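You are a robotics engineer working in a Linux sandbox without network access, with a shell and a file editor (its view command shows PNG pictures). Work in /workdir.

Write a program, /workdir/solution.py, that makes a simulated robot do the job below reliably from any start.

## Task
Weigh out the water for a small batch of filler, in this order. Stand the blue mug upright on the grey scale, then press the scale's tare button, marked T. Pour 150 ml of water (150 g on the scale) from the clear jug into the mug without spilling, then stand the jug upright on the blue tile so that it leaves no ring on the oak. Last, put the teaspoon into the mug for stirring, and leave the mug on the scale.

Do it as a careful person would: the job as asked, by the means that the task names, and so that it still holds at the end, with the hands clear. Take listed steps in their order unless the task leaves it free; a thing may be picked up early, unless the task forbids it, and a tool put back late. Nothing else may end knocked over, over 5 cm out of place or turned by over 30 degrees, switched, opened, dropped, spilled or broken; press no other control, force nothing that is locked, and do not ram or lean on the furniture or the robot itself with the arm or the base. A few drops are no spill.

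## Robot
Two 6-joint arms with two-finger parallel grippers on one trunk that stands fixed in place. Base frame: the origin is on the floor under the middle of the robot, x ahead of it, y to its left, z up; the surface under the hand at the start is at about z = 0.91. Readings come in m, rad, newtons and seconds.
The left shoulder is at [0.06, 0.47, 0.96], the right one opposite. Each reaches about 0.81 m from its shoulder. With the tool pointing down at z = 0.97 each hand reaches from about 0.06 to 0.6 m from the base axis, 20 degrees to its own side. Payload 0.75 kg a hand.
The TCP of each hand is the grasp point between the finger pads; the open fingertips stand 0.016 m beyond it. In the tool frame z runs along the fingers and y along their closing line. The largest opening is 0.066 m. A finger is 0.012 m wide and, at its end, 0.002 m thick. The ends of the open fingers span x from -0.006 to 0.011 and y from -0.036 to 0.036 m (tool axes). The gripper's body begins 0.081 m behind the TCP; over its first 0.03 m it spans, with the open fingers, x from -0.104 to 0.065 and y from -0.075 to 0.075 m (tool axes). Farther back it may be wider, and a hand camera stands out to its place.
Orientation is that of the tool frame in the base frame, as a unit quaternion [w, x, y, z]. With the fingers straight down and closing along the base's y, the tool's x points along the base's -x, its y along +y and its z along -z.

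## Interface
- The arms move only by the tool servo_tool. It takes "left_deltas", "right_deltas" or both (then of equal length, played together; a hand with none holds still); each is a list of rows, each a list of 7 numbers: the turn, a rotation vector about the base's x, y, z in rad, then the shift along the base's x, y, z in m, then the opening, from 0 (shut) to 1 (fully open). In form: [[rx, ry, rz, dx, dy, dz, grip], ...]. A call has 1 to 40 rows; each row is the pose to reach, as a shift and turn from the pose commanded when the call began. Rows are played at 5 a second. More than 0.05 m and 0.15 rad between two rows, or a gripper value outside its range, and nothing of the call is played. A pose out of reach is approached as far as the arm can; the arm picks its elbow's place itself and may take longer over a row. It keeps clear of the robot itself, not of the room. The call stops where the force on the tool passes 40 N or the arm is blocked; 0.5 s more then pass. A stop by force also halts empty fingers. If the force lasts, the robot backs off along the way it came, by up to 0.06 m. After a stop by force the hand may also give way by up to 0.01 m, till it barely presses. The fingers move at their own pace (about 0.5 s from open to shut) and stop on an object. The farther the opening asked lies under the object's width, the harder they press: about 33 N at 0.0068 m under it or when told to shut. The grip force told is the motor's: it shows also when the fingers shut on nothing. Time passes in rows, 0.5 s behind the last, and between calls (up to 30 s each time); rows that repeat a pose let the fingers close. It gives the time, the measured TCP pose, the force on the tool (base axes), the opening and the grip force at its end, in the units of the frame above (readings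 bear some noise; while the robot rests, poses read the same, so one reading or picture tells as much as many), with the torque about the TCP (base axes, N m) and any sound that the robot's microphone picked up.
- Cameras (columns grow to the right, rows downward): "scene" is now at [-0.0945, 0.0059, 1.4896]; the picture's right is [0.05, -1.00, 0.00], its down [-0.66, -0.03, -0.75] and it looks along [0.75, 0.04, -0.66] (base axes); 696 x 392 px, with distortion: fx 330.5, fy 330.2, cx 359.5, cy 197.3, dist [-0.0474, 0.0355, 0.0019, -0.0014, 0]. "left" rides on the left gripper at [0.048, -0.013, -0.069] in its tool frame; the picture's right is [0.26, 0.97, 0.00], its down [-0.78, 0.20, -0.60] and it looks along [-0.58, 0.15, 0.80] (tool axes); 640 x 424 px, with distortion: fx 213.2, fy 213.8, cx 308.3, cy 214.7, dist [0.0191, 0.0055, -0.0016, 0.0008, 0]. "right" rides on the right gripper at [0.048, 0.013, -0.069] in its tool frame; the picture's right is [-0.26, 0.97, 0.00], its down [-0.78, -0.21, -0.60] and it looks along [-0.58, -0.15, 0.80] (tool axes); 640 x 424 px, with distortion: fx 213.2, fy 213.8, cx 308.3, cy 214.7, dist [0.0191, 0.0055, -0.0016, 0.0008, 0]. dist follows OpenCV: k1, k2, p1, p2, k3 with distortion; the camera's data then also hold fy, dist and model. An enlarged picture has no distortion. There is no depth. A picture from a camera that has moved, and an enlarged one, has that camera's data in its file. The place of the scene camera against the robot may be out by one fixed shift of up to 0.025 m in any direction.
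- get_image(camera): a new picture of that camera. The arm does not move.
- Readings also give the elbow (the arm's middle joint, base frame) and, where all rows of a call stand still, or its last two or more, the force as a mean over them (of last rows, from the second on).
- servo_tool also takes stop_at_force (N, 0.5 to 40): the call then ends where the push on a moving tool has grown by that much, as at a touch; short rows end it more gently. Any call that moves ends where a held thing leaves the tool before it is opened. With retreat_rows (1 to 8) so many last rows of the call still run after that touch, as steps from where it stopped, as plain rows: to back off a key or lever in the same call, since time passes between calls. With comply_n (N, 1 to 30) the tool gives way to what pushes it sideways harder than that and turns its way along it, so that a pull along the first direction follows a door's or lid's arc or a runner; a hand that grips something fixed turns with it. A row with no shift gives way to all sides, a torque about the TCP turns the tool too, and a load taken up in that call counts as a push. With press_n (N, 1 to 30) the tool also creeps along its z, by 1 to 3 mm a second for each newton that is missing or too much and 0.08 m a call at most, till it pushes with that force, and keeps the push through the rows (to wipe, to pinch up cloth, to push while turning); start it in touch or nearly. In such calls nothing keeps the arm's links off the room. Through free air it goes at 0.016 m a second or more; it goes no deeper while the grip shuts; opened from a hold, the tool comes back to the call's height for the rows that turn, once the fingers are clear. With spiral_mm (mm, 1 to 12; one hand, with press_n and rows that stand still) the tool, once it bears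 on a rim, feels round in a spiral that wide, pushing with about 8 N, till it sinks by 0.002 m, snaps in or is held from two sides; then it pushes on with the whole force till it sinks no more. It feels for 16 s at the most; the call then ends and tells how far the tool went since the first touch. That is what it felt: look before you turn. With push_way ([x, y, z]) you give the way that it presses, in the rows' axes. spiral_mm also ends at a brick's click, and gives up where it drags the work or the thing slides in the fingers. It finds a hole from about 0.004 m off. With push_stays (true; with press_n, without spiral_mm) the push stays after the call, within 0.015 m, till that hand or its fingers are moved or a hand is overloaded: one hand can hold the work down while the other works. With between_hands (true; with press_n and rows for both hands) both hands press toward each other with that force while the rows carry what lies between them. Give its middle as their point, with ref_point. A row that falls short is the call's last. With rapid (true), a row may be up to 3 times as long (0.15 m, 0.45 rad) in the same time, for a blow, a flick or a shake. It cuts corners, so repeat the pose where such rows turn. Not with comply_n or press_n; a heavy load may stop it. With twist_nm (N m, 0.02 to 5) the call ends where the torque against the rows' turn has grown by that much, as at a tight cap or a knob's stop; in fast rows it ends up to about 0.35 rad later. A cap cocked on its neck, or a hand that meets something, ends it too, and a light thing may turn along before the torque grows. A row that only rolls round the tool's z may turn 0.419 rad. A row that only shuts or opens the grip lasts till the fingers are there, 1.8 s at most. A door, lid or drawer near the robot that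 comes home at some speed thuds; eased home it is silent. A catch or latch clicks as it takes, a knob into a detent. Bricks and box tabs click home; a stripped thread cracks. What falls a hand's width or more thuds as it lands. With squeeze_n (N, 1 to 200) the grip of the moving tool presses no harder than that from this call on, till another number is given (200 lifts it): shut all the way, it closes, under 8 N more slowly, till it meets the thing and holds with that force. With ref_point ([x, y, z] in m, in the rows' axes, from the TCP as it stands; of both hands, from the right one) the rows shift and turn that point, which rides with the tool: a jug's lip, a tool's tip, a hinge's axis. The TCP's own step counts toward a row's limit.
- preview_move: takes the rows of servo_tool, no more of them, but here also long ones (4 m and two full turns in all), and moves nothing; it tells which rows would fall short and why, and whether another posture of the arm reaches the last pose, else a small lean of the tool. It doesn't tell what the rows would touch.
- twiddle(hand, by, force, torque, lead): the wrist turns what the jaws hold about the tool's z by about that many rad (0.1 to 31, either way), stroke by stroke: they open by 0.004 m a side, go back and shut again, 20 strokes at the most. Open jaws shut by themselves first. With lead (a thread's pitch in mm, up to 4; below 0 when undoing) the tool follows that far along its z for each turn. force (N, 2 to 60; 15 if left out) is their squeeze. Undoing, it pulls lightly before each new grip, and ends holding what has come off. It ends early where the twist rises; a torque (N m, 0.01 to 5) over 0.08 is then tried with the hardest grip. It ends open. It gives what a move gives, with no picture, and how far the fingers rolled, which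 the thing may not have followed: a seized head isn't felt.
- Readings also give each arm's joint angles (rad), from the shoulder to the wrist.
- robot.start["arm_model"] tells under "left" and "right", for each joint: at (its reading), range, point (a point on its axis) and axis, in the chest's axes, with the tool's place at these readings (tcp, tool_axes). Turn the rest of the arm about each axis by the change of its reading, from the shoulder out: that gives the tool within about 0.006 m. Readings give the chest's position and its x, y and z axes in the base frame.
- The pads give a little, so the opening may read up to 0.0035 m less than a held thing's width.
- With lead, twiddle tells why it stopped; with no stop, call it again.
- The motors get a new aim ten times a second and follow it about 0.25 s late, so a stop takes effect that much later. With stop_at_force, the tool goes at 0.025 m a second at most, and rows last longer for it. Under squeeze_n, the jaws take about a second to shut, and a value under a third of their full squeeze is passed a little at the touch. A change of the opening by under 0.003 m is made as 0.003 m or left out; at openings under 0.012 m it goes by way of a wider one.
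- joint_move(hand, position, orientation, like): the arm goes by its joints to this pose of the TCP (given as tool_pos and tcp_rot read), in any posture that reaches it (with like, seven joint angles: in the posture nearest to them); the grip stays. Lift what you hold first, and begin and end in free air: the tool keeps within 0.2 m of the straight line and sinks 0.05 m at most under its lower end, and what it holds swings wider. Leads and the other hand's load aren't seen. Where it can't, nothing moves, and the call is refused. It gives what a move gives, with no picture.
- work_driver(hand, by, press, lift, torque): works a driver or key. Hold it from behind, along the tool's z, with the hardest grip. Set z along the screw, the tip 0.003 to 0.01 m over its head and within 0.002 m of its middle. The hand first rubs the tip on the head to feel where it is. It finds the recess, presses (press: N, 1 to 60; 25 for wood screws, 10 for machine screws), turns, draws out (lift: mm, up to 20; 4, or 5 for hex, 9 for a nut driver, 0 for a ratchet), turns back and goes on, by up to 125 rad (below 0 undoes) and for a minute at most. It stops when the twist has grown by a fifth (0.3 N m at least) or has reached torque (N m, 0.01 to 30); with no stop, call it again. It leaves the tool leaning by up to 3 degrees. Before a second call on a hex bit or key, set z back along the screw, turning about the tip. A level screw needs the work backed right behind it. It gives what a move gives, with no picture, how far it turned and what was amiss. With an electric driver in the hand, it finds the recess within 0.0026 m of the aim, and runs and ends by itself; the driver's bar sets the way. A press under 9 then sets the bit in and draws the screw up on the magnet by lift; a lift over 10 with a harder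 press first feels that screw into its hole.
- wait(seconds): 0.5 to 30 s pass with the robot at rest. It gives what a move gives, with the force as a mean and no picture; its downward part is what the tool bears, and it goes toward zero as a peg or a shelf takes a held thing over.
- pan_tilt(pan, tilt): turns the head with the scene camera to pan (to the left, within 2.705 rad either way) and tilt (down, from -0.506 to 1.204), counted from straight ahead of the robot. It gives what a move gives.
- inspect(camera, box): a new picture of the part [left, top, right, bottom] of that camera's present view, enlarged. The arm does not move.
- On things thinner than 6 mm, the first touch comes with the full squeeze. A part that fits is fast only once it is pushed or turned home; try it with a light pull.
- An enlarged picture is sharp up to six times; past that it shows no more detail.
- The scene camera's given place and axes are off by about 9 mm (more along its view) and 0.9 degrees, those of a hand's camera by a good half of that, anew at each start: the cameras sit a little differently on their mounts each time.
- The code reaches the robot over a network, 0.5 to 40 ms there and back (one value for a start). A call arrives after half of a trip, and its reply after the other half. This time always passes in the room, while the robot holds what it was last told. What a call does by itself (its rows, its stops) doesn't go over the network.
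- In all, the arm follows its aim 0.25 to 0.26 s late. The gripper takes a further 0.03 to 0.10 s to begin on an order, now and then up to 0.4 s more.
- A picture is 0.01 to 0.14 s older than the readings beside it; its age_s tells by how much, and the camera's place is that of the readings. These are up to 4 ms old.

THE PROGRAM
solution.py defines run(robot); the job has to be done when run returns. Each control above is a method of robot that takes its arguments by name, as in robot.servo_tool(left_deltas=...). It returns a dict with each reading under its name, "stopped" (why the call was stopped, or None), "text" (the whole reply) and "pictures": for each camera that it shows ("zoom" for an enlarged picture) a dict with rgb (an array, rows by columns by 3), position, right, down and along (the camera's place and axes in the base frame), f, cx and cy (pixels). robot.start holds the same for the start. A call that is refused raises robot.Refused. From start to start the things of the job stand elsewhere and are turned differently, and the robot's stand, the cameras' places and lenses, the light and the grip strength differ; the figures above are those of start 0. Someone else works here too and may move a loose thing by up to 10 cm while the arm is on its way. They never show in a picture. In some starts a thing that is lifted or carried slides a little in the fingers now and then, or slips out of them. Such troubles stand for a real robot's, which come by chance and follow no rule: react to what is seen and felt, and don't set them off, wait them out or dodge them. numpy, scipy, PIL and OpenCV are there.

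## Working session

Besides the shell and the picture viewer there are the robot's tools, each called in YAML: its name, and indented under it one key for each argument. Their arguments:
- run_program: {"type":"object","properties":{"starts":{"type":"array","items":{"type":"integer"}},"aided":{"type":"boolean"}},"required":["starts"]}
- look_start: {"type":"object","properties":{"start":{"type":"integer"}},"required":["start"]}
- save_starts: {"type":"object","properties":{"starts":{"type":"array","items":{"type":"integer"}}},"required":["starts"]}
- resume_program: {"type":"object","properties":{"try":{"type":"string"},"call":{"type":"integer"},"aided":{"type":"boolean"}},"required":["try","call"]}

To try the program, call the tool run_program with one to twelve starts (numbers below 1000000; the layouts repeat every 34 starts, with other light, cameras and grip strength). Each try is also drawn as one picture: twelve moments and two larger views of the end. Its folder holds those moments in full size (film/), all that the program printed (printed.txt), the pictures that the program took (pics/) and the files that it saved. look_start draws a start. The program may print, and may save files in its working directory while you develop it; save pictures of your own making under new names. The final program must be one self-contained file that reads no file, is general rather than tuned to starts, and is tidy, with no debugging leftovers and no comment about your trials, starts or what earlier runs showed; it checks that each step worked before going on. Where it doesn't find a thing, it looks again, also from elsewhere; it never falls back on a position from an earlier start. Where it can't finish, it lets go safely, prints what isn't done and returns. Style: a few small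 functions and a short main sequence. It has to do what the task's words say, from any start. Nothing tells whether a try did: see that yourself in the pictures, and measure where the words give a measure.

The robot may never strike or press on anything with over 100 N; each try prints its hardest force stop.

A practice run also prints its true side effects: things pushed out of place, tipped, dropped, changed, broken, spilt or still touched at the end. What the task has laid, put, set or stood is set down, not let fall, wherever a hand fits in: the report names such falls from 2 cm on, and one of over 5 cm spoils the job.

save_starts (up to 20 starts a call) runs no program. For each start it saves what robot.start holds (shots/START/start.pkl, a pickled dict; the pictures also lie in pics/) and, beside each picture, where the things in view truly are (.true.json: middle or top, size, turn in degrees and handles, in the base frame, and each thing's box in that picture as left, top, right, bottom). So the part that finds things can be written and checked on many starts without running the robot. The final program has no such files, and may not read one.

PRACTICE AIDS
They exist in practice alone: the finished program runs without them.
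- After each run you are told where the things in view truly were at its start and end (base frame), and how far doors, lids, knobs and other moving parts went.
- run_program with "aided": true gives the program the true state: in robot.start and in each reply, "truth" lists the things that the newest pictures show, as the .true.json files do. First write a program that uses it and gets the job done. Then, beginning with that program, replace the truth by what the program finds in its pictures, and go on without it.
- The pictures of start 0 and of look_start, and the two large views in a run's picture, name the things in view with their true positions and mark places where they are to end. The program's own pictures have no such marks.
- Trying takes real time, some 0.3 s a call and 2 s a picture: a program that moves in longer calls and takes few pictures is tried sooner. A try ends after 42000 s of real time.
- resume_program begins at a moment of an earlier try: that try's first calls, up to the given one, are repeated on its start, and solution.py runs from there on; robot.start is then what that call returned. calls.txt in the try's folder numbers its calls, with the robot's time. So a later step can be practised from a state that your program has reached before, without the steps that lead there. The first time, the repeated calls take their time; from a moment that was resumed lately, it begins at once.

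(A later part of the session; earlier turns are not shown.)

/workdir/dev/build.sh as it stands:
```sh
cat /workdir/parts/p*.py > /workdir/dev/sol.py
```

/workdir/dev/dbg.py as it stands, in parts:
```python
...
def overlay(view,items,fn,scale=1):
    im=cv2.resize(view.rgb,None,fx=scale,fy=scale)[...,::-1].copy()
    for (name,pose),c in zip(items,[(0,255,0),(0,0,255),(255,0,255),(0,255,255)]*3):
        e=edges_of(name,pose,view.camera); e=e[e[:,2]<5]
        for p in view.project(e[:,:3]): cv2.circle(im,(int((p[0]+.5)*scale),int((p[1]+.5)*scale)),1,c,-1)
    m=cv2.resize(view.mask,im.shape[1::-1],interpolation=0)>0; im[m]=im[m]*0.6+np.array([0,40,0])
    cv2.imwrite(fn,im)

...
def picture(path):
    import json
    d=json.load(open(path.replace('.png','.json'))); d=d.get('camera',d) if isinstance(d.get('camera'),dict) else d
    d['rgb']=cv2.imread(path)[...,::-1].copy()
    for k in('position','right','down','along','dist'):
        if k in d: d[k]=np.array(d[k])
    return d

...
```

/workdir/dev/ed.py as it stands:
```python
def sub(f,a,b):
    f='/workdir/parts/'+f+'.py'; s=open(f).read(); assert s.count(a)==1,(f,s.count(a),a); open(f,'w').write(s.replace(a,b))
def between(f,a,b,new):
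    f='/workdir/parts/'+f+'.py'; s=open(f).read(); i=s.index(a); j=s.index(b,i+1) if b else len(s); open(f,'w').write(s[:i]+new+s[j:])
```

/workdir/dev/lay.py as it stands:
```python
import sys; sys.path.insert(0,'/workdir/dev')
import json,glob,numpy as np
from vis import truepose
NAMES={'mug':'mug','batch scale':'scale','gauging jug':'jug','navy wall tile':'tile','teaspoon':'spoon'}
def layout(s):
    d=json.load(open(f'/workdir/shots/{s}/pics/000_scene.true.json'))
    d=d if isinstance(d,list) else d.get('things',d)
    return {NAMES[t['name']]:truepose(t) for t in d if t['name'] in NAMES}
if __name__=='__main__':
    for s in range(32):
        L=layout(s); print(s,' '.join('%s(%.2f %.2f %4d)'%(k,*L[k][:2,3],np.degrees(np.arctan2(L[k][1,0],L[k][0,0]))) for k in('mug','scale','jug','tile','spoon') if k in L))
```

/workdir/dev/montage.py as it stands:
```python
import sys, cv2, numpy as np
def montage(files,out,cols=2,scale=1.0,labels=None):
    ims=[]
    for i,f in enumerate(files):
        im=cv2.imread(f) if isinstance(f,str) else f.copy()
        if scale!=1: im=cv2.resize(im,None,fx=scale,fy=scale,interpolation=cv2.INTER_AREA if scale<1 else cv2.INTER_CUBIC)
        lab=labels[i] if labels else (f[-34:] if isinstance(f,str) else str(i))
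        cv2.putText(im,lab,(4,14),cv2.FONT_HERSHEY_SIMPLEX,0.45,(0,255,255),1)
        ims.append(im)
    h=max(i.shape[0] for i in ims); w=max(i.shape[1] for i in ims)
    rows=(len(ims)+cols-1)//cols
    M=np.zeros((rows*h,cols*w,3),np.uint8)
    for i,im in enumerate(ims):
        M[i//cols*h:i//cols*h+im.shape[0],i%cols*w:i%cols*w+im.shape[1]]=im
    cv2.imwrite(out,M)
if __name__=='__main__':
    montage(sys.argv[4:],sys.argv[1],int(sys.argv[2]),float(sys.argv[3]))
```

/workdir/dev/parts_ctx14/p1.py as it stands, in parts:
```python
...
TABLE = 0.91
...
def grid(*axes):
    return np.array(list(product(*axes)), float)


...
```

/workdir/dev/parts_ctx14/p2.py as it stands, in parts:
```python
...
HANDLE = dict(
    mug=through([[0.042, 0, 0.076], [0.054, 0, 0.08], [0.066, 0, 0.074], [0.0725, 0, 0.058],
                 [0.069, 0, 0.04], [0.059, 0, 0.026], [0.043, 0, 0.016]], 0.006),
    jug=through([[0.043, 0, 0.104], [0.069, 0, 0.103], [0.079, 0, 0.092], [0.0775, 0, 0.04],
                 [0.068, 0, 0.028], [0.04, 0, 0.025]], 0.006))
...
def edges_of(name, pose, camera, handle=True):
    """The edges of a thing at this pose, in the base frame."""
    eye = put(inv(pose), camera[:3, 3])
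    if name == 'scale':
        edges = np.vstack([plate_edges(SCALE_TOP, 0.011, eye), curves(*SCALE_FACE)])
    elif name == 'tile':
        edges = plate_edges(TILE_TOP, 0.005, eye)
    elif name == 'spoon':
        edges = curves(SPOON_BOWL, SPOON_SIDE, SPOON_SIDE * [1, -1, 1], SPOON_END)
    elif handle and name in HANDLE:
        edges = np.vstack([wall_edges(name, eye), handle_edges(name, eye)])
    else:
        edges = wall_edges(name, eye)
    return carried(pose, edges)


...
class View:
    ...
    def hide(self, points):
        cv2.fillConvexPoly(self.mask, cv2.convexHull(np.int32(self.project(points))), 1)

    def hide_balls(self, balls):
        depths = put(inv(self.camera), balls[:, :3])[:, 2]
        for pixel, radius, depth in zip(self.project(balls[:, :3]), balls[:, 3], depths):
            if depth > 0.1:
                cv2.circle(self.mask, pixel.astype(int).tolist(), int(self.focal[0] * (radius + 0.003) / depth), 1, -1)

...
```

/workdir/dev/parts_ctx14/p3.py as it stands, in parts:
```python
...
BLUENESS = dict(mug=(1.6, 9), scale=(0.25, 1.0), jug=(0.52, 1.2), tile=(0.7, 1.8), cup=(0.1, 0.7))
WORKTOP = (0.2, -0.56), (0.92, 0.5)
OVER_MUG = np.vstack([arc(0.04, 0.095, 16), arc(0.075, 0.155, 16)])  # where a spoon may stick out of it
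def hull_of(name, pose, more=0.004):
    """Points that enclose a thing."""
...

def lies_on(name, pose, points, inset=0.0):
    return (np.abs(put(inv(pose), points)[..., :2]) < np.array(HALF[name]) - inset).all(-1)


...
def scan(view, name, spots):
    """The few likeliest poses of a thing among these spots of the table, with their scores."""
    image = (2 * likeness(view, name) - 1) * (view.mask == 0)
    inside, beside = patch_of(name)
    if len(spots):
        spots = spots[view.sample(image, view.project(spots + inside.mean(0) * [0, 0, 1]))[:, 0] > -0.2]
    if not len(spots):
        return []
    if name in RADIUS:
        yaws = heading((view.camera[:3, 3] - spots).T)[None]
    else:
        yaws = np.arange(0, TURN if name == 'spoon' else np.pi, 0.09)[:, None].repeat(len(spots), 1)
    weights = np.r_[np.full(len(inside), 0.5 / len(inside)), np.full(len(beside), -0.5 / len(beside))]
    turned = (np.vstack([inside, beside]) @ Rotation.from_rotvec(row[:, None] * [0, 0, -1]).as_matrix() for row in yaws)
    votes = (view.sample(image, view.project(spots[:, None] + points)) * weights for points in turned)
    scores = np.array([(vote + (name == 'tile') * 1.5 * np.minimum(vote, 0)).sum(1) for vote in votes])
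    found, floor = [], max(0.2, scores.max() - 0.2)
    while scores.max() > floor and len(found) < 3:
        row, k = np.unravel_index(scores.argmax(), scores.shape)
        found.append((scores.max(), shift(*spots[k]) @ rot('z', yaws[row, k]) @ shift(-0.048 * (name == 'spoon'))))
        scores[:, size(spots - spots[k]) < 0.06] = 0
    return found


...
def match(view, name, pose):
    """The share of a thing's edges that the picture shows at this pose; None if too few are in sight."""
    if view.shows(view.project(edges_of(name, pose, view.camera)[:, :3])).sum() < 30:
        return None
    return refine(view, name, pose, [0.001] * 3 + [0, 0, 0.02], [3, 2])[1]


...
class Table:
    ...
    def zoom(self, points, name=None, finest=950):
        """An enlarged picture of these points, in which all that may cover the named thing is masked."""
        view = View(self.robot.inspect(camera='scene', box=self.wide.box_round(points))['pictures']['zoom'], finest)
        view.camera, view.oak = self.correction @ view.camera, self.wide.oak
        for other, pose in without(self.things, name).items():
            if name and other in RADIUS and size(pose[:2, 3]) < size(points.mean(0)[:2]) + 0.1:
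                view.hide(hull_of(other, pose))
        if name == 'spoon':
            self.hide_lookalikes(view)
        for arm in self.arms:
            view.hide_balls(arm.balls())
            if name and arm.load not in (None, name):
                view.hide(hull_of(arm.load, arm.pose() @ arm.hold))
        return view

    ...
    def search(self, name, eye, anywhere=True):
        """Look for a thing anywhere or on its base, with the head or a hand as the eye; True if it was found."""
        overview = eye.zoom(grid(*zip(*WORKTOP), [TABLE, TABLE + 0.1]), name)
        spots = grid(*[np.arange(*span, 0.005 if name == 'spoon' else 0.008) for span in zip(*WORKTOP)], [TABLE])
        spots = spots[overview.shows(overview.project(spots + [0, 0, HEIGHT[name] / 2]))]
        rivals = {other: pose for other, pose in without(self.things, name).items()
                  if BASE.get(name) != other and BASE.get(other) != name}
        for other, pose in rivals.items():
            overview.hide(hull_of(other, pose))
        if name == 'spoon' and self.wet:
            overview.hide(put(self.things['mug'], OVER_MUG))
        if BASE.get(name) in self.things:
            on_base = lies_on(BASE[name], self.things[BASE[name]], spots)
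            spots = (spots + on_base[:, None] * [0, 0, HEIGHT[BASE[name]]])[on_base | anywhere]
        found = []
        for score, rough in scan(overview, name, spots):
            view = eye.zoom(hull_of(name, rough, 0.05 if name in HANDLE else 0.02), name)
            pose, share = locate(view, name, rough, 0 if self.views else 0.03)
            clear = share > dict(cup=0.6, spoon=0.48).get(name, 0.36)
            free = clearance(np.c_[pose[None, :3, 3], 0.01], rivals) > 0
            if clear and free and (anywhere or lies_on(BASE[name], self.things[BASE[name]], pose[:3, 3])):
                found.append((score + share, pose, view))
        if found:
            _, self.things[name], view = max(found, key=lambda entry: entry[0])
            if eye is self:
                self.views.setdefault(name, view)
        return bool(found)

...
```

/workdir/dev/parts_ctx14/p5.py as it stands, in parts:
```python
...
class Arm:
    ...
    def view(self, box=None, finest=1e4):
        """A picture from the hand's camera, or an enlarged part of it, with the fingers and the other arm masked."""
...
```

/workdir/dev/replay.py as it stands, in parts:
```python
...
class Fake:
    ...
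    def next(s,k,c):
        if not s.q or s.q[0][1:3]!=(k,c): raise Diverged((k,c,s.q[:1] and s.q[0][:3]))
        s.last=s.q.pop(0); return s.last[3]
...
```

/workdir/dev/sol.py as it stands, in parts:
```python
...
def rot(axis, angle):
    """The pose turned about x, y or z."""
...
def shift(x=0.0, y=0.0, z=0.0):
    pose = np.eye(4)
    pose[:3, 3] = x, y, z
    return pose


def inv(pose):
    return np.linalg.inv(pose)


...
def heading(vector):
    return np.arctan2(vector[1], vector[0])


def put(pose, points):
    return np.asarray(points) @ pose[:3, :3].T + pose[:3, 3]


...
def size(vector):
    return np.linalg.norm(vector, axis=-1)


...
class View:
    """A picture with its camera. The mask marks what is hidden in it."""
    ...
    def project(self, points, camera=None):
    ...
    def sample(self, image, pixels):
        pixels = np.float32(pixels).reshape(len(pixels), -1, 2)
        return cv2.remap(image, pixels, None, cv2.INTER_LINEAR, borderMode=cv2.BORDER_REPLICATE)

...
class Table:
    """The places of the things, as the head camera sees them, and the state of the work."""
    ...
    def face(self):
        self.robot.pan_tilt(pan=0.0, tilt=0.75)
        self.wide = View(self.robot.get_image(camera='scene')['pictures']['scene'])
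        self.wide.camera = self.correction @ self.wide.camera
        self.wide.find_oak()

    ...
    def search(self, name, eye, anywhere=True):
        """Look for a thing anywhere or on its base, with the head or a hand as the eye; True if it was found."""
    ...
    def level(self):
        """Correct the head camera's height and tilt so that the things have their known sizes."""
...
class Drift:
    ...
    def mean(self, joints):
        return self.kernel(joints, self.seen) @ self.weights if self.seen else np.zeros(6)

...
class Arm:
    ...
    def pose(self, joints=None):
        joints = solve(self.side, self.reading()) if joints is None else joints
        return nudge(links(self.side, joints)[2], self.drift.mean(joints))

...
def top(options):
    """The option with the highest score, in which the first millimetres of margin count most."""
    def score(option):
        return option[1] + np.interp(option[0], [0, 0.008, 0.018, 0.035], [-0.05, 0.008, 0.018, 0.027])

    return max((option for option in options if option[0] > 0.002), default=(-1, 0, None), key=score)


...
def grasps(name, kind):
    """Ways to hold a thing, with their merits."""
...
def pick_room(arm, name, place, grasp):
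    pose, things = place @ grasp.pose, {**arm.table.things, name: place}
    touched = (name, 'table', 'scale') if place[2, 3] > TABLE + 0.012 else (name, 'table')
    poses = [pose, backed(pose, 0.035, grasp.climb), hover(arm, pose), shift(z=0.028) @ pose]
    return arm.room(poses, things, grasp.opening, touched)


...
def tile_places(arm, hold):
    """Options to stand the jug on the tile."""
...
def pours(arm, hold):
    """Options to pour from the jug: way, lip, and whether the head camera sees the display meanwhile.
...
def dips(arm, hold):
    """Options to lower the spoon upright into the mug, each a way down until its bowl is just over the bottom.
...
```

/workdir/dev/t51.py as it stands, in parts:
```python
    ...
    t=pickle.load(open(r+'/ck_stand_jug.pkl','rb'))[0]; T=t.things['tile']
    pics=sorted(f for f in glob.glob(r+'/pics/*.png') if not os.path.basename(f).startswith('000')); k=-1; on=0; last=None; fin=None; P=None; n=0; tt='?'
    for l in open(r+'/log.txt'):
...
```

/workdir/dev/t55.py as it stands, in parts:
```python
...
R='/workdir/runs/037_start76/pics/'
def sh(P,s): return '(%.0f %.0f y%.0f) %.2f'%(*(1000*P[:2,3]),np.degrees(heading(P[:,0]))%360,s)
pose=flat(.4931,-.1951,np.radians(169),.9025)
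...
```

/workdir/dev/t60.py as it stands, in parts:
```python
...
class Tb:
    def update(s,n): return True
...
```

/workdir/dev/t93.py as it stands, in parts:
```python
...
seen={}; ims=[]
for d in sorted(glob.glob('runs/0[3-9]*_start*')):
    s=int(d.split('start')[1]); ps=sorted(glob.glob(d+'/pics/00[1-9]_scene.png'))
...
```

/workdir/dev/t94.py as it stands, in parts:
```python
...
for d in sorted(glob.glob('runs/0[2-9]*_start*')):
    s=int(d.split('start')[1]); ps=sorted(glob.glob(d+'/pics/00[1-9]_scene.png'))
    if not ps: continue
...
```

```bash
cd /workdir; cp dev/sol.py solution.py; cat > dev/t96.py <<'E'
import sys; sys.path.insert(0,'/workdir/dev')
import pickle; from sol import *
np.set_printoptions(precision=1,suppress=True,linewidth=200)
def load(p):
    t=pickle.load(open(p,'rb'))[0]
    for n,P in t.things.items(): print(n,1000*P[:3,3],'%.0f'%np.degrees(heading(P[:,0])),end='; ')
    print([1000*a.offset[:3] for a in t.arms]); return t
if __name__=='__main__':
    t=load('runs/062_start23/ck_round.pkl'); a=t.arms[0]
    for g,_ in grasps('jug','loop'):
        h=inv(g.pose); P=list(pours(a,h)); Q=list(tile_places(a,h))
        print('%.2f %.2f room %.0f'%(heading(g.pose[:,2]),np.arcsin(-g.pose[2,2]),1000*pick_room(a,'jug',t.things['jug'],g)),'pours',np.array(sorted([1000*p[0] for p in P])[::-1][:8]),'tile',len(Q),'%.0f'%(1000*top(Q)[0]))
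    t=load('runs/062_start26/ck_round.pkl')
    for a in t.arms:
        for g,m in grasps('spoon','stem'):
            r=pick_room(a,'spoon',t.things['spoon'],g); D=list(dips(a,inv(g.pose)))
            print(a.side,'%.2f %.2f o%.2f room %.0f'%(heading(g.pose[:,0]),np.arccos(g.pose[0,2]),g.opening,1000*r),np.array(sorted([1000*p[0] for p in D])[::-1][:6]))
E
OMP_NUM_THREADS=1 python dev/t96.py
```

```text
scale [616.  -36.6 910. ] -90; jug [576.4 172.7 910. ] 83; tile [ 634.3 -398.2  910. ] 127; cup [ 812.4 -136.8  910. ] 172; spoon [355.8 -63.5 910. ] -147; mug [603.5 -12.7 928. ] -118; [array([-2.6, 16.4,  4.4]), array([-9. , 18.8,  2.7])]
-1.72 0.35 room 7 pours [   24.8    14.3     8.5     8.      4.6     0.2 -1000. ] tile 0 -1000
-1.72 0.50 room -1 pours [ 7.   6.1  5.3  4.2  2.5 -0.7] tile 0 -1000
-1.72 0.70 room 16 pours [] tile 0 -1000
-1.92 0.35 room -30 pours [   -1.2 -1000.  -1000.  -1000. ] tile 0 -1000
-1.92 0.50 room -14 pours [   -2.7    -3.8 -1000.  -1000.  -1000.  -1000. ] tile 0 -1000
-1.92 0.70 room 11 pours [2.5] tile 0 -1000
1.72 0.35 room -189 pours [-125.5 -128.5] tile 0 -1000
1.72 0.50 room -180 pours [-123.3] tile 0 -1000
1.72 0.70 room -163 pours [] tile 0 -1000
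1.92 0.35 room -172 pours [-100.5 -103.4 -104.3] tile 0 -1000
1.92 0.50 room -164 pours [-97.4] tile 0 -1000
1.92 0.70 room -149 pours [] tile 0 -1000
scale [609.6  86.9 910. ] -178; tile [749.  290.2 910. ] 16; cup [765.5 -25.9 910. ] 178; spoon [451.6  26.2 910. ] 84; mug [616.   76.2 928. ] -134; jug [749.8 286.7 918. ] 118; [array([ 3. , 15.8, -2.8]), array([ 8. , 15.8,  5.7])]
left 3.14 1.40 o0.03 room -81 [21.6 18.9 18.5 18.4 16.2 14. ]
left 3.14 1.40 o0.02 room -81 [21.6 18.9 18.5 18.4 16.2 14. ]
left 3.14 0.85 o0.03 room -156 [26.3 23.9  9.8  4.8  3.7  2.8]
left 3.14 0.85 o0.02 room -156 [26.3 23.9  9.8  4.8  3.7  2.8]
left 3.14 1.00 o0.03 room -138 [25.8 25.6 25.6 21.4 17.6 11.8]
left 3.14 1.00 o0.02 room -138 [25.8 25.6 25.6 21.4 17.6 11.8]
left 3.14 1.20 o0.03 room -111 [25.6 25.6 22.7 21.2 19.5 17.6]
left 3.14 1.20 o0.02 room -111 [25.6 25.6 22.7 21.2 19.5 17.6]
left 3.14 1.57 o0.03 room -54 [18.  16.  15.1 12.9 10.6 10.3]
left 3.14 1.57 o0.02 room -54 [18.  16.  15.1 12.9 10.6 10.3]
left 3.14 1.75 o0.03 room -25 [4.9 1.9 0.5 0.  0.  0. ]
left 3.14 1.75 o0.02 room -25 [4.9 1.9 0.5 0.  0.  0. ]
left -0.00 1.74 o0.03 room -30 [11.  11.  11.  11.  10.5 10.5]
left -0.00 1.74 o0.02 room -30 [11.  11.  11.  11.  10.5 10.5]
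left -0.00 2.29 o0.03 room 7 [-22.3 -22.3 -22.3 -22.3 -22.3 -22.3]
left -0.00 2.29 o0.02 room 7 [-22.3 -22.3 -22.3 -22.3 -22.3 -22.3]
left -0.00 2.14 o0.03 room 19 [-11.1 -11.1 -11.1 -11.1 -11.1 -13.3]
left -0.00 2.14 o0.02 room 19 [-11.1 -11.1 -11.1 -11.1 -11.1 -13.3]
left -0.00 1.94 o0.03 room 0 [1.5 1.5 1.5 1.5 1.1 1.1]
left -0.00 1.94 o0.02 room 0 [1.5 1.5 1.5 1.5 1.1 1.1]
left -0.00 1.57 o0.03 room -57 [18.  18.  18.  15.9 14.1 14.1]
left -0.00 1.57 o0.02 room -57 [18.  18.  18.  15.9 14.1 14.1]
left -0.00 1.39 o0.03 room -86 [21.9 21.9 18.7 18.7 18.7 18.7]
left -0.00 1.39 o0.02 room -86 [21.9 21.9 18.7 18.7 18.7 18.7]
right 3.14 1.40 o0.03 room 3 [10.5  5.7  4.1  1.8  1.5  0. ]
right 3.14 1.40 o0.02 room 3 [10.5  5.7  4.1  1.8  1.5  0. ]
right 3.14 0.85 o0.03 room 20 [-12.8 -17.9 -18.9 -42.2 -42.7 -44.1]
right 3.14 0.85 o0.02 room 20 [-12.8 -17.9 -18.9 -42.2 -42.7 -44.1]
right 3.14 1.00 o0.03 room 34 [  1.9   1.6 -12.  -15.5 -20.7 -22.8]
right 3.14 1.00 o0.02 room 34 [  1.9   1.6 -12.  -15.5 -20.7 -22.8]
right 3.14 1.20 o0.03 room 32 [16.3 14.4  2.1  1.7  0.7 -0.2]
right 3.14 1.20 o0.02 room 32 [16.3 14.4  2.1  1.7  0.7 -0.2]
right 3.14 1.57 o0.03 room -23 [ 0.2 -0.4 -0.5 -4.3 -5.1 -7. ]
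right 3.14 1.57 o0.02 room -23 [ 0.2 -0.4 -0.5 -4.3 -5.1 -7. ]
right 3.14 1.75 o0.03 room -55 [ -3.9  -4.8 -10.3 -12.2 -12.6 -13.2]
right 3.14 1.75 o0.02 room -55 [ -3.9  -4.8 -10.3 -12.2 -12.6 -13.2]
right -0.00 1.74 o0.03 room -50 [ -5.6  -5.9  -6.7  -9.2  -9.5 -10.4]
right -0.00 1.74 o0.02 room -50 [ -5.6  -5.9  -6.7  -9.2  -9.5 -10.4]
right -0.00 2.29 o0.03 room -135 [-23.9 -25.5 -26.  -26.4 -26.7 -27.9]
right -0.00 2.29 o0.02 room -135 [-23.9 -25.5 -26.  -26.4 -26.7 -27.9]
right -0.00 2.14 o0.03 room -114 [-18.  -19.2 -20.6 -20.7 -21.7 -22.5]
right -0.00 2.14 o0.02 room -114 [-18.  -19.2 -20.6 -20.7 -21.7 -22.5]
right -0.00 1.94 o0.03 room -84 [-11.7 -12.4 -13.6 -14.9 -15.2 -15.6]
right -0.00 1.94 o0.02 room -84 [-11.7 -12.4 -13.6 -14.9 -15.2 -15.6]
right -0.00 1.57 o0.03 room -20 [ 1.1  1.  -2.4 -2.4 -6.6 -8.6]
right -0.00 1.57 o0.02 room -20 [ 1.1  1.  -2.4 -2.4 -6.6 -8.6]
right -0.00 1.39 o0.03 room 4 [ 5.   4.2 -2.4 -3.2 -4.6 -4.6]
right -0.00 1.39 o0.02 room 4 [ 5.   4.2 -2.4 -3.2 -4.6 -4.6]
```

```bash
cd /workdir; grep -n "locate\|search\|update\|STEP" runs/062_start23/log.txt | head -50; ls runs/062_start23/pics | grep png | head -30; sed -n 1,45p runs/062_start23/log.txt | cut -c1-100
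```

```text
1:   == STEP find the things wall 0 cpu 1
9:   -- locate scale (616 -37 914 y-90 t0) 0.69
10:   -- search scale (616 -37 914 y-90 t0)
13:   -- locate mug (597 -354 910 y-95 t0) 0.65
14:   -- search mug (597 -354 910 y-95 t0)
17:   -- locate jug (575 173 910 y84 t0) 0.53
19:   -- locate jug (635 237 910 y178 t0) 0.26
21:   -- locate jug (587 -352 910 y153 t0) 0.12
22:   -- search jug (575 173 910 y84 t0)
25:   -- locate tile (639 -403 910 y128 t0) 0.40
27:   -- locate tile (685 -393 910 y75 t0) 0.22
29:   -- locate tile (665 -86 910 y0 t0) 0.44
30:   -- search tile (639 -403 910 y128 t0)
33:   -- locate cup (812 -137 910 y172 t0) 0.84
35:   -- locate cup (812 -137 910 y172 t0) 0.87
36:   -- search cup (812 -137 910 y172 t0)
39:   -- locate spoon (356 -63 910 y-147 t0) 0.73
40:   -- search spoon (356 -63 910 y-147 t0)
55:   == STEP stand the mug on the scale wall 78 cpu 7
60:   -- locate scale (616 -37 910 y-90 t0) 0.82
61:   -- update scale True (616 -37 910 y-90 t0)
64:   -- locate mug (594 -353 910 y-95 t0) 0.71
65:   -- update mug True (594 -353 910 y-95 t0)
68:   -- locate mug (594 -353 910 y-95 t0) 0.70
69:   -- update mug True (594 -353 910 y-95 t0)
131:   -- locate mug (484 -410 910 y-153 t0) 0.68
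132:   -- update mug True (484 -410 910 y-153 t0)
207:   -- locate mug (603 -13 928 y-117 t0) 0.51
208:   -- update mug True (603 -13 928 y-118 t0)
209:   == STEP tare the scale wall 249 cpu 29
213:   -- locate scale (616 -37 910 y-90 t0) 0.75
214:   -- update scale True (616 -37 910 y-90 t0)
217:   -- locate mug (604 -13 928 y-117 t0) 0.55
218:   -- update mug True (604 -13 928 y-117 t0)
221:   -- locate mug (604 -13 928 y-117 t0) 0.55
222:   -- update mug True (604 -13 928 y-117 t0)
251:   == STEP pour the water wall 290 cpu 31
255:   -- locate mug (603 -13 928 y-118 t0) 0.52
256:   -- update mug True (603 -13 928 y-118 t0)
259:   -- locate jug (576 173 910 y83 t0) 0.57
260:   -- update jug True (576 173 910 y83 t0)
000_left.png
000_right.png
000_scene.png
005_scene.png
006_zoom.png
007_zoom.png
008_zoom.png
009_zoom.png
010_zoom.png
011_zoom.png
012_zoom.png
013_zoom.png
014_zoom.png
015_zoom.png
016_zoom.png
017_zoom.png
018_zoom.png
019_zoom.png
020_zoom.png
021_zoom.png
022_zoom.png
025_left.png
027_left.png
032_right.png
034_right.png
037_scene.png
038_zoom.png
039_zoom.png
040_zoom.png
044_zoom.png
   == STEP find the things wall 0 cpu 1
   CHECKPOINT survey 0
1 servo_tool t2.8 l n9 p[ 298.7  518.  1189.6] F[ 8.5  1.2 13. ] w65.9
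2 servo_tool t10.5 r n36 p[ 296.2 -521.1 1192.1] F[ 8.4 -0.3 12.6] w65.9
3 pan_tilt t11.6
4 get_image scene
5 inspect scene
6 inspect scene
   -- locate scale (616 -37 914 y-90 t0) 0.69
   -- search scale (616 -37 914 y-90 t0)
7 inspect scene
8 inspect scene
   -- locate mug (597 -354 910 y-95 t0) 0.65
   -- search mug (597 -354 910 y-95 t0)
9 inspect scene
10 inspect scene
   -- locate jug (575 173 910 y84 t0) 0.53
11 inspect scene
   -- locate jug (635 237 910 y178 t0) 0.26
12 inspect scene
   -- locate jug (587 -352 910 y153 t0) 0.12
   -- search jug (575 173 910 y84 t0)
13 inspect scene
14 inspect scene
   -- locate tile (639 -403 910 y128 t0) 0.40
15 inspect scene
   -- locate tile (685 -393 910 y75 t0) 0.22
16 inspect scene
   -- locate tile (665 -86 910 y0 t0) 0.44
   -- search tile (639 -403 910 y128 t0)
17 inspect scene
18 inspect scene
   -- locate cup (812 -137 910 y172 t0) 0.84
19 inspect scene
   -- locate cup (812 -137 910 y172 t0) 0.87
   -- search cup (812 -137 910 y172 t0)
20 inspect scene
21 inspect scene
   -- locate spoon (356 -63 910 y-147 t0) 0.73
   -- search spoon (356 -63 910 y-147 t0)
22 servo_tool t19.9 l n26 p[ 367.7  189.8 1150.7] F[-8.9  9.6 -9.4] w65.9
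23 get_image left
   -- register  n231 [ -0.8 -20.7  -1.8  -4.3   1.8  -6. ]
24 servo_tool t24.2 l n14 p[ 285.5   98.9 1147.4] F[ -5.3  17.1 -13.8] w65.9
25 get_image left
```

```bash
cd /workdir; python dev/montage.py /tmp/m.png 2 1.1 runs/062_start23/pics/{005_scene,014_zoom,015_zoom,011_zoom,025_left,027_left}.png
```

```text
(no output)
```

View /tmp/m.png

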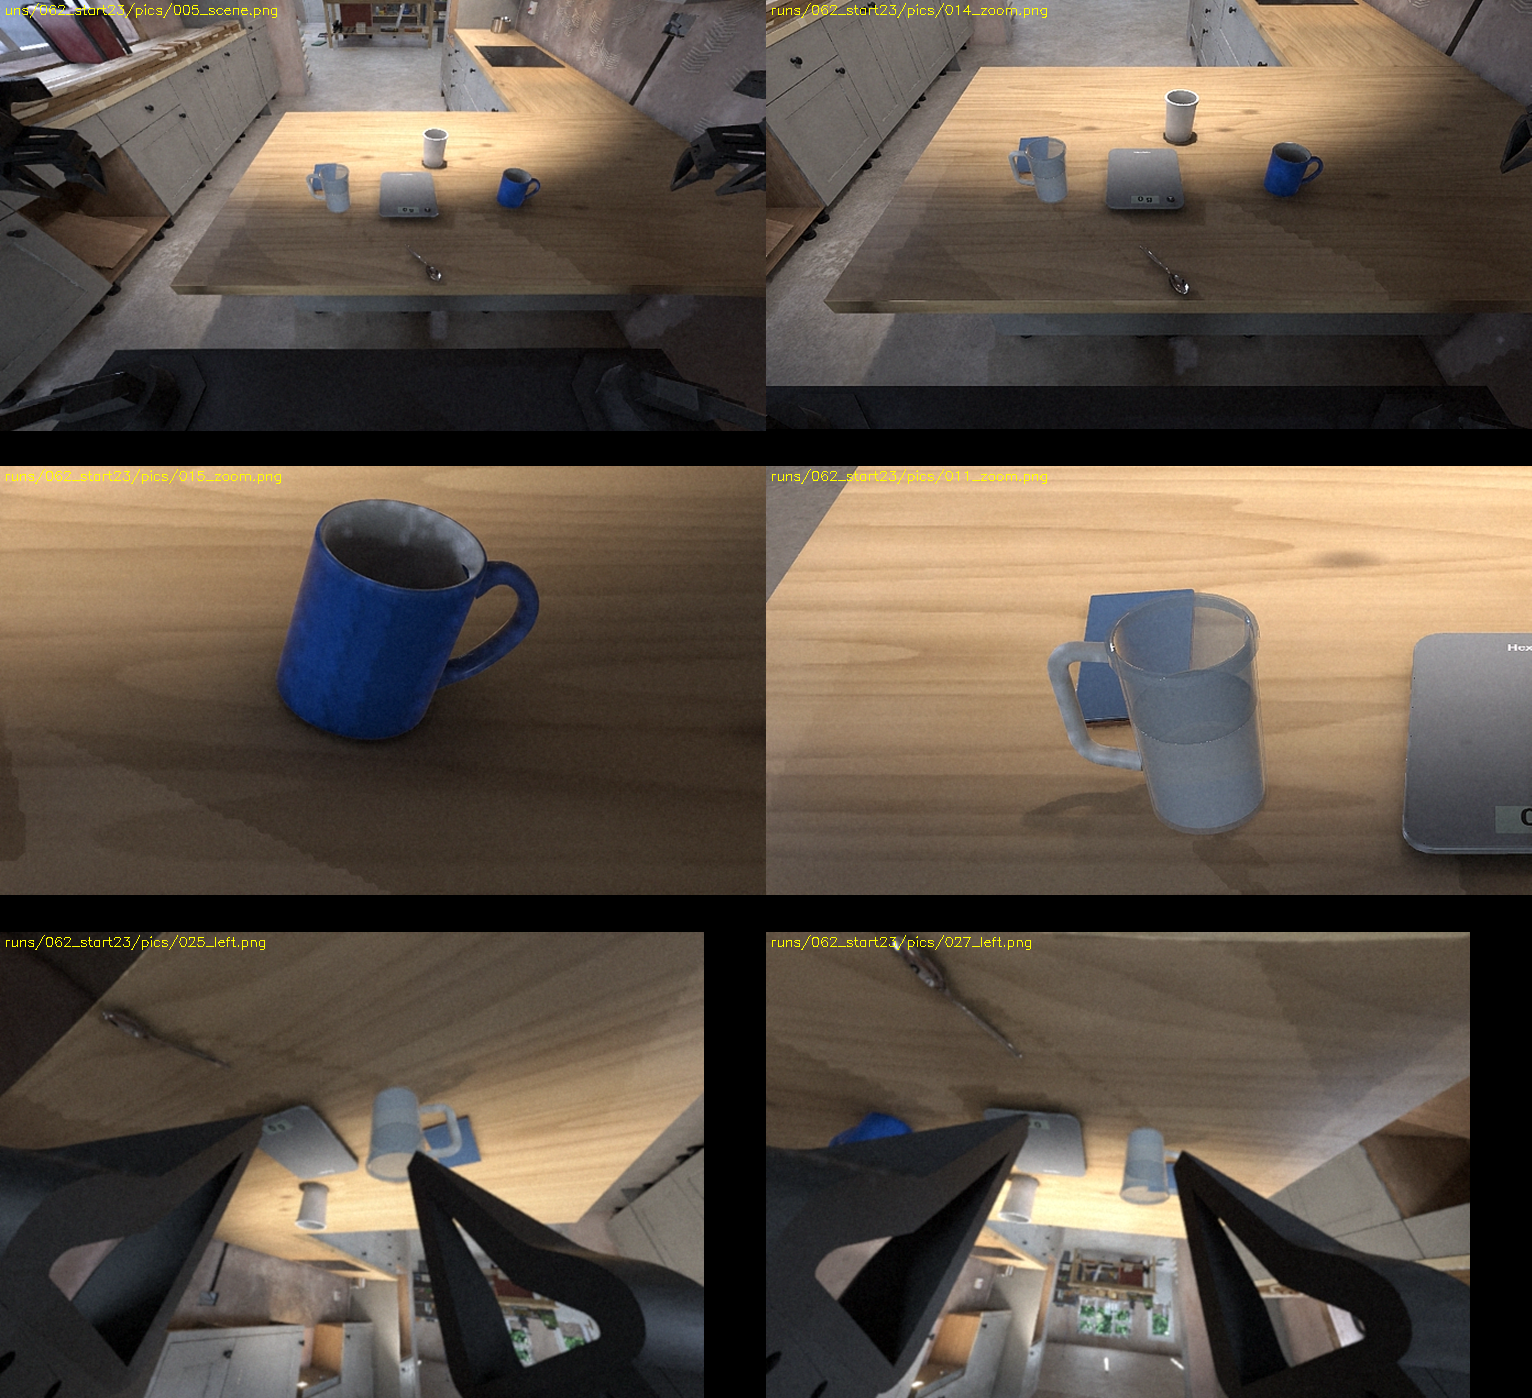

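```bash
cd /workdir; cat > dev/t97.py <<'E'
"""tile search on recorded surveys; zooms are re-rendered from the sharpest recorded zooms"""
import sys,glob,re,pickle,json,os; sys.path.insert(0,'/workdir/dev')
import sol; from sol import *; import dbg
from lay import layout
class Cam:
    def __init__(s,d):
        ps=sorted(glob.glob(d+'/pics/*.png'),key=lambda p:int(os.path.basename(p).split('_')[0])); ps=[p for p in ps if not os.path.basename(p).startswith('000')]
        k=next((i for i,p in enumerate(ps) if 'left' in p or 'right' in p),len(ps)); ps=ps[:k]
        s.wide=dbg.picture(next(p for p in ps if 'scene' in p)); s.z=sorted([dbg.picture(p) for p in ps if 'zoom' in p],key=lambda p:p['f']); s.start={}
    def pan_tilt(s,**k): pass
    def get_image(s,camera): return dict(pictures=dict(scene=s.wide))
    def inspect(s,camera,box):
        W=View(s.wide); K=np.array([[W.focal[0],0,W.centre[0]],[0,W.focal[1],W.centre[1]],[0,0,1]]); h,w=s.wide['rgb'].shape[:2]
        c=cv2.undistortPoints(np.float32([[[(box[0]+box[2])/2,(box[1]+box[3])/2]]]),K,np.array(W.lens,float))[0,0]
        f=W.focal[0]*w/(box[2]-box[0]); P=dict(s.z[0],f=f,cx=w/2-c[0]*f,cy=h/2-c[1]*f); P.pop('fy',None)
        for k in('right','down','along'): P[k]=s.wide[k]
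        u,v=np.meshgrid(np.arange(w),np.arange(h)); rays=np.dstack([(u-P['cx'])/f,(v-P['cy'])/f,np.ones((h,w))]); pts=put(W.camera,rays); out=None
        for p in [s.wide]+[z for z in s.z if z['f']<max(2.2*f,1500)]:
            V=View(p); px=V.project(pts); im=V.sample(p['rgb'],px); ok=((px>1)&(px<V.extent-2)).all(-1)
            out=im if out is None else np.where(ok[...,None],im,out)
        return dict(pictures=dict(zoom=dict(P,rgb=out)))
def one(d):
    s=int(d.split('start')[1]); L=layout(s%34)
    try: t=Table(Cam(d)); t.face()
    except Exception as e: return
    if abs(t.wide.camera[1,2])>0.04: return
    log=[]; sc,lo=sol.scan,sol.locate
    def scan(v,n,sp):
        r=sc(v,n,sp)
        if n=='tile': log.append('scan '+' '.join('%.2f'%x[0] for x in r))
        return r
    def locate(v,n,*a):
        r=lo(v,n,*a)
        if n=='tile': log.append('(%.0f %.0f y%.0f) %.2f'%(*1000*r[0][:2,3],np.degrees(heading(r[0][:,0])),r[1]))
        return r
    sol.scan,sol.locate=scan,locate
    try:
        for n in('scale','mug','jug','tile'):
            t.search(n,t)
            if n=='scale': t.level()
    finally: sol.scan,sol.locate=sc,lo
    T=t.things
    if not all(n in T for n in('scale','mug','jug','tile')): return d[5:],999,0,list(T),log
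    A=np.array([T[n][:2,3] for n in('scale','mug','jug')]); B=np.array([L[n][:2,3] for n in('scale','mug','jug')])
    a,b=A-A.mean(0),B-B.mean(0); th=np.arctan2((a[:,0]*b[:,1]-a[:,1]*b[:,0]).sum(),(a*b).sum()); P=shift(*B.mean(0))@rot('z',th)@shift(*-A.mean(0))@T['tile']
    return d[5:],round(1000*size((P-L['tile'])[:2,3])),round((np.degrees(heading(P[:,0])-heading(L['tile'][:,0]))+90)%180-90),log
if __name__=='__main__':
    from multiprocessing import Pool
    ds={int(d.split('start')[1]):d for d in sorted(glob.glob('runs/0[3-9]*_start*')) if glob.glob(d+'/pics/00[1-9]_scene.png') and len(glob.glob(d+'/pics/0[01]?_zoom.png'))>9}
    sel=[d for s,d in sorted(ds.items(),key=lambda e:(e[0]%34,e[0])) if s%34<32 and eval(sys.argv[1])]
    R=[r for r in Pool(2).map(one,sel,1) if r]
    for r in R:
        if len(sys.argv)>2 or r[1]>7 or abs(r[2])>3: print(*r)
    print(len(R),'median',np.median([r[1] for r in R]),'bad',sum(r[1]>15 for r in R))
E
time OMP_NUM_THREADS=1 python dev/t97.py "s<34" all
```

```text
041_start1 5 0 ['scan 0.92', '(762 144 y97) 0.73']
053_start10 4 0 ['scan 0.80', '(603 338 y73) 0.68']
053_start13 3 -1 ['scan 0.54 0.42 0.36', '(682 157 y-1) 0.82', '(758 -451 y110) 0.25', '(597 -394 y134) 0.19']
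047_start14 4 -1 ['scan 1.00', '(596 276 y87) 0.84']
054_start17 1 0 ['scan 1.00', '(769 183 y162) 0.49']
054_start19 19 1 ['scan 1.00', '(618 -16 y-8) 0.46']
060_start20 1 0 ['scan 0.99', '(690 364 y-178) 0.81']
060_start21 2 0 ['scan 0.93', '(692 332 y80) 0.82']
060_start22 54 -90 ['scan 0.38 0.34 0.32', '(608 -363 y159) 0.30', '(567 280 y16) 0.67', '(707 -398 y156) 0.05']
062_start23 656 -57 ['scan 0.39 0.37 0.30', '(645 -411 y130) 0.43', '(702 -399 y59) 0.28', '(664 -86 y0) 0.44']
060_start24 999 0 ['scale', 'mug', 'jug'] ['scan 0.30 0.30 0.30', '(636 257 y2) 0.44', '(640 159 y2) 0.46', '(526 192 y93) 0.47']
060_start25 1 0 ['scan 0.50', '(556 281 y134) 0.90']
062_start26 4 0 ['scan 0.97', '(749 290 y16) 1.00']
060_start27 2 0 ['scan 1.00', '(680 190 y116) 0.93']
060_start28 1 0 ['scan 1.00', '(736 218 y31) 0.93']
060_start29 3 0 ['scan 1.00', '(700 325 y-4) 0.67']
060_start30 1 0 ['scan 0.97', '(535 393 y51) 0.91']
060_start31 1 0 ['scan 1.00', '(646 246 y81) 0.81']
18 median 3.0 bad 4
real	0m36.164s
user	1m8.623s
sys	0m1.542s
```

```bash
cd /workdir; cat > /tmp/v.py <<'E'
import sys; sys.path.insert(0,'/workdir/dev'); sys.argv=['x']
from t97 import *
for d in ('060_start22','060_start23','060_start24','060_start25','053_start13','054_start19'):
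    t=Table(Cam('runs/'+d)); t.face(); L=layout(int(d.split('start')[1])%34)
    v=t.zoom(hull_of('tile',L['tile'],0.07)); b=v.colour[...,1]-v.oak
    im=np.hstack([v.rgb[...,::-1],cv2.applyColorMap(np.uint8(np.clip(b/2,0,1)*255),cv2.COLORMAP_TURBO)])
    cv2.imwrite('/tmp/t_%s.png'%d,cv2.resize(im,(760,214)))
E
python /tmp/v.py; python dev/montage.py /tmp/m.png 2 1 /tmp/t_0*.png; ls runs | tr '\n' ' '; ls runs/037_start68/pics | head -20
```

```text
002_start3 003_start3 004_start3 004_start7 005_start3 005_start7 006_start1 007_start0 007_start1 007_start10 007_start11 007_start2 007_start4 007_start5 007_start6 007_start8 007_start9 008_start12 008_start13 008_start14 008_start15 008_start16 008_start17 008_start18 008_start19 008_start37 008_start41 009_start10 009_start3 010_start10 011_start10 012_start10 013_start10 014_start10 015_start10 016_start10 017_start0 017_start10 018_start10 019_start0 020_start10 021_start10 022_start0 022_start10 022_start3 023_start3 024_start1 024_start2 024_start3 024_start4 024_start5 024_start6 024_start7 024_start8 025_start0 026_start0 027_start1 027_start10 027_start11 027_start12 027_start13 027_start4 027_start8 027_start9 028_start1 028_start14 028_start15 028_start16 028_start17 028_start18 028_start19 028_start34 029_start34 030_start34 031_start34 032_start34 033_start19 034_start35 034_start36 034_start37 034_start38 034_start39 034_start40 034_start41 034_start42 035_start37 035_start38 035_start39 035_start43 035_start44 035_start45 035_start46 035_start47 035_start48 035_start49 035_start50 035_start72 036_start38 036_start41 036_start45 036_start46 036_start47 036_start51 036_start52 036_start53 036_start68 036_start72 037_start69 037_start70 037_start71 037_start73 037_start74 037_start75 037_start76 037_start77 037_start78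 037_start79 037_start80 037_start81 038_start76 039_start102 039_start103 039_start104 039_start105 039_start106 039_start107 039_start82 039_start83 039_start84 039_start85 039_start86 039_start87 040_start103 041_start1 041_start137 041_start35 042_start103 043_start103 044_start87 045_start46 046_start46 047_start10 047_start14 048_start10 048_start46 048_start87 049_start0 049_start1 049_start10 049_start11 049_start2 049_start3 049_start4 049_start5 049_start6 049_start7 049_start8 049_start9 050_start10 051_start10 052_start10 053_start10 053_start103 053_start106 053_start13 053_start17 053_start19 053_start34 053_start37 053_start43 053_start52 053_start69 053_start71 054_start108 054_start109 054_start110 054_start111 054_start112 054_start113 054_start114 054_start115 054_start116 054_start117 054_start17 054_start19 055_start118 055_start119 055_start120 055_start121 055_start136 055_start138 055_start139 055_start140 055_start141 055_start142 055_start143 055_start144 056_start145 056_start146 056_start147 056_start148 056_start149 056_start150 056_start151 056_start152 056_start153 056_start154 056_start155 056_start170 057_start149 057_start150 057_start154 057_start170 057_start171 057_start172 057_start173 057_start174 057_start175 057_start176 057_start177 057_start178 058_start150 059_start171 060_start20 060_start21 060_start22 060_start23 060_start24 060_start25 060_start26 060_start27 060_start28 060_start29 060_start30 060_start31 062_start23 062_start26 ls: cannot access 'runs/037_start68/pics': No such file or directory
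```

View /tmp/m.png

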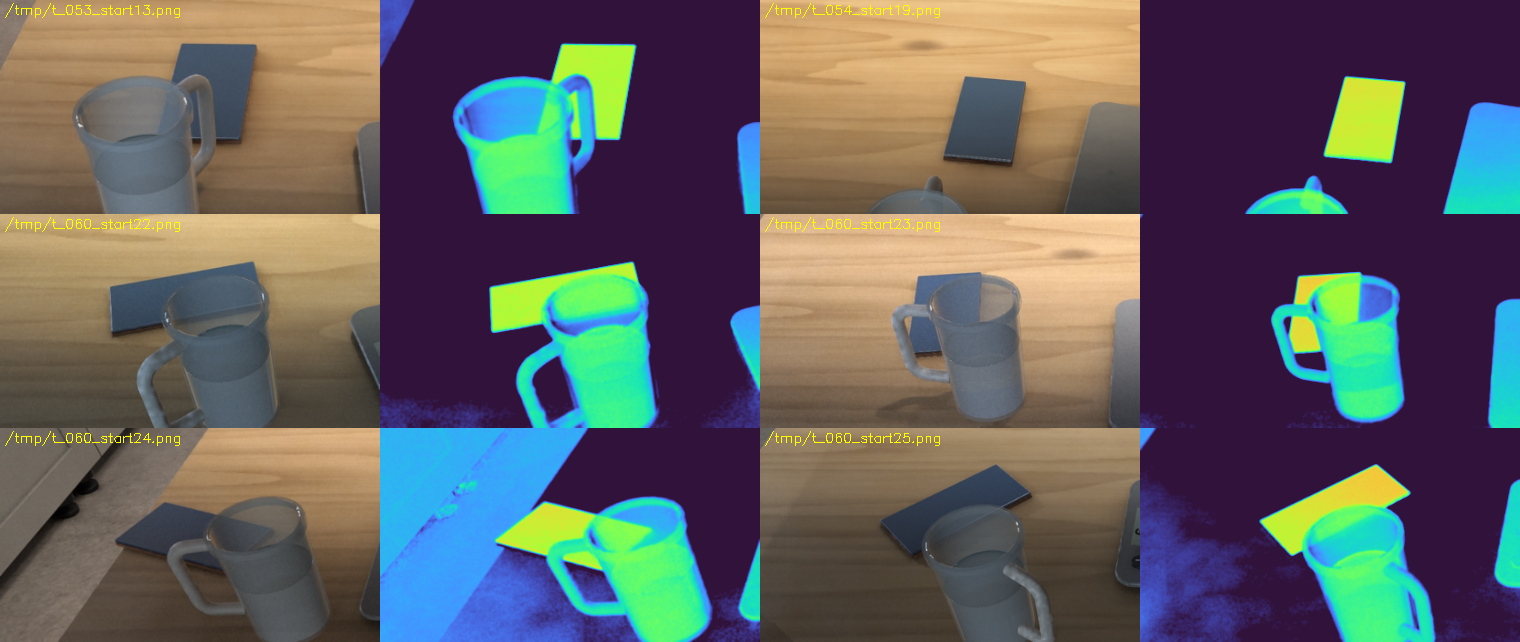

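```bash
cd /workdir; python - <<'E'
import sys; sys.path.insert(0,'dev')
from ed import *
sub('p3',"WORKTOP = (0.2, -0.56), (0.92, 0.5)","WORKTOP = (0.2, -0.56), (0.92, 0.6)")
sub('p3',"overview = eye.zoom(grid(*zip(*WORKTOP), [TABLE, TABLE + 0.1]), name)","overview = eye.zoom(grid(*zip(*WORKTOP), [TABLE]), name)")
sub('p3','''def lies_on(''','''def cover(view, name, pose, sought):
    """Mask a thing and its handle, except that the tile shows well through the jug above the water."""
    view.hide(hull_of(name, pose @ (np.diag([1, 1, 0.66, 1]) if (name, sought) == ('jug', 'tile') else np.eye(4))))
    if name in HANDLE:
        view.hide_balls(np.c_[put(pose, HANDLE[name]), np.full(len(HANDLE[name]), 0.006)])


def lies_on(''')
sub('p3',"                view.hide(hull_of(other, pose))\n        if name == 'spoon':","                cover(view, other, pose, name)\n        if name == 'spoon':")
sub('p3',"            overview.hide(hull_of(other, pose))","            cover(overview, other, pose, name)")
sub('p3',"""    scores = np.array([(vote + (name == 'tile') * 1.5 * np.minimum(vote, 0)).sum(1) for vote in votes])
""","""    if name == 'tile':
        # Most of it may be hidden, so bare oak round a guess counts for nothing.
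        votes = (np.minimum(2 * vote * (weights > 0), 4 * vote) for vote in votes)
    scores = np.array([vote.sum(1) for vote in votes])
""")
E
sh dev/build.sh; sed -i "s/ and len(glob.glob(d+'\/pics\/0\[01\]?_zoom.png'))>9//; s/runs\/0\[3-9\]\*_start/runs\/0[2-9]*_start/" dev/t97.py; ls runs/055_start118/pics | head; time OMP_NUM_THREADS=1 python dev/t97.py "s<34" all
```

```text
000_left.json
000_left.png
000_right.json
000_right.png
000_scene.json
000_scene.png
005_scene.json
005_scene.png
006_zoom.json
006_zoom.png
022_start0 3 0 ['scan 1.00', '(636 225 y17) 0.96']
041_start1 4 1 ['scan 1.00', '(764 144 y97) 0.72']
024_start2 3 -1 ['scan 1.00', '(646 314 y40) 0.98']
024_start3 1 0 ['scan 1.00', '(678 225 y83) 0.61']
027_start4 3 0 ['scan 0.91', '(722 356 y142) 0.79']
024_start5 2 0 ['scan 1.00', '(660 333 y6) 0.72']
024_start6 0 -1 ['scan 1.00', '(542 249 y10) 0.58']
024_start7 1 0 ['scan 1.00', '(613 265 y38) 0.95']
027_start8 2 0 ['scan 0.96', '(667 289 y163) 0.80']
027_start9 3 1 ['scan 1.00', '(692 343 y-4) 1.00']
053_start10 4 0 ['scan 1.00', '(603 338 y73) 0.54']
027_start11 1 0 ['scan 1.00', '(722 287 y93) 0.98']
027_start12 3 -1 ['scan 1.00', '(772 266 y1) 0.65']
053_start13 3 -1 ['scan 0.59', '(682 157 y-1) 0.88']
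047_start14 4 -1 ['scan 1.00', '(596 276 y87) 0.81']
028_start15 7 1 ['scan 1.00', '(664 188 y153) 0.95']
028_start16 1 -1 ['scan 1.00', '(602 205 y70) 0.65']
054_start17 0 0 ['scan 1.00', '(769 183 y162) 0.61']
028_start18 1 -1 ['scan 1.00', '(738 344 y24) 0.91']
054_start19 18 1 ['scan 1.00', '(618 -16 y-8) 0.47']
060_start20 1 0 ['scan 1.00', '(690 364 y2) 0.79']
060_start21 2 1 ['scan 1.00', '(692 332 y81) 0.70']
060_start22 3 0 ['scan 0.99', '(614 255 y106) 0.88']
062_start23 2 0 ['scan 0.59', '(717 241 y7) 0.83']
060_start24 3 -1 ['scan 0.74', '(619 502 y70) 0.95']
060_start25 1 0 ['scan 0.99', '(557 281 y134) 0.82']
062_start26 4 0 ['scan 1.00', '(749 290 y16) 1.00']
060_start27 2 0 ['scan 1.00', '(680 190 y116) 0.96']
060_start28 1 0 ['scan 1.00', '(736 218 y31) 0.89']
060_start29 3 0 ['scan 1.00', '(700 325 y-4) 0.67']
060_start30 1 0 ['scan 1.00', '(535 393 y51) 0.98']
060_start31 1 0 ['scan 1.00', '(646 246 y81) 0.81']
32 median 2.0 bad 1
real	0m55.:00s
user	1m46.243s
sys	0m2.419s
```

```bash
cd /workdir; grep -m12 "search\|locate" runs/054_start19/log.txt; python - <<'E'
import sys; sys.path.insert(0,'dev')
from lay import *
print({k:np.round(v[:2,3]*1000) for k,v in layout(19).items()})
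E
time OMP_NUM_THREADS=1 python dev/t97.py "s>=34"
```

```text
   -- locate scale (523 -195 894 y-104 t0) 0.64
   -- search scale (523 -195 894 y-104 t0)
   -- locate mug (439 -460 910 y116 t0) 0.55
   -- search mug (439 -460 910 y116 t0)
   -- locate jug (343 45 910 y38 t0) 0.47
   -- search jug (343 45 910 y38 t0)
   -- locate tile (629 -17 910 y-9 t0) 0.77
   -- search tile (629 -17 910 y-9 t0)
   -- locate cup (709 -328 910 y159 t0) 0.85
   -- locate cup (709 -328 910 y159 t0) 0.85
   -- search cup (709 -328 910 y159 t0)
   -- locate spoon (313 -376 910 y99 t0) 0.58
{'mug': array([ 456., -434.]), 'scale': array([ 537., -168.]), 'jug': array([354.,  68.]), 'tile': array([644.,   9.]), 'spoon': array([ 332., -351.])}
89 median 2.0 bad 0
real	2m46.886s
user	5m13.185s
sys	0m11.479s
```

```bash
cd /workdir; cat > /tmp/v.py <<'E'
import sys; sys.path.insert(0,'/workdir/dev'); sys.argv=['x']
from t97 import *
for d in ('054_start19','054_start17','053_start10','024_start6'):
    t=Table(Cam('runs/'+d)); t.face()
    for n in('scale','mug','jug','tile'):
        t.search(n,t)
        if n=='scale': t.level()
    v=t.zoom(hull_of('tile',t.things['tile'],0.02),'tile'); P=t.things['tile']; t.level(); print(d,1000*(t.things['tile']-P)[:3,3]); t.update('tile'); print(1000*(t.things['tile']-P)[:3,3],match(t.zoom(hull_of('tile',t.things['tile'],0.02),'tile'),'tile',t.things['tile']))
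    dbg.overlay(v,[('tile',P)],'/tmp/u_%s.png'%d,2)
E
python /tmp/v.py; python dev/montage.py /tmp/m.png 2 1 /tmp/u_0*.png
```

```text
054_start19 [ 0.9 -0.2 -0. ]
[ 0.9  0.  -0. ] 0.5614035087719298
054_start17 [4.1 1.1 0. ]
[ 4.1  1.1 -0. ] 1.0
053_start10 [ 1.5  0.4 -0. ]
[ 1.5  0.4 -0. ] 0.6666666666666666
024_start6 [ 1.9  1.  -0. ]
[ 1.9  1.  -0. ] 0.9824561403508771
```

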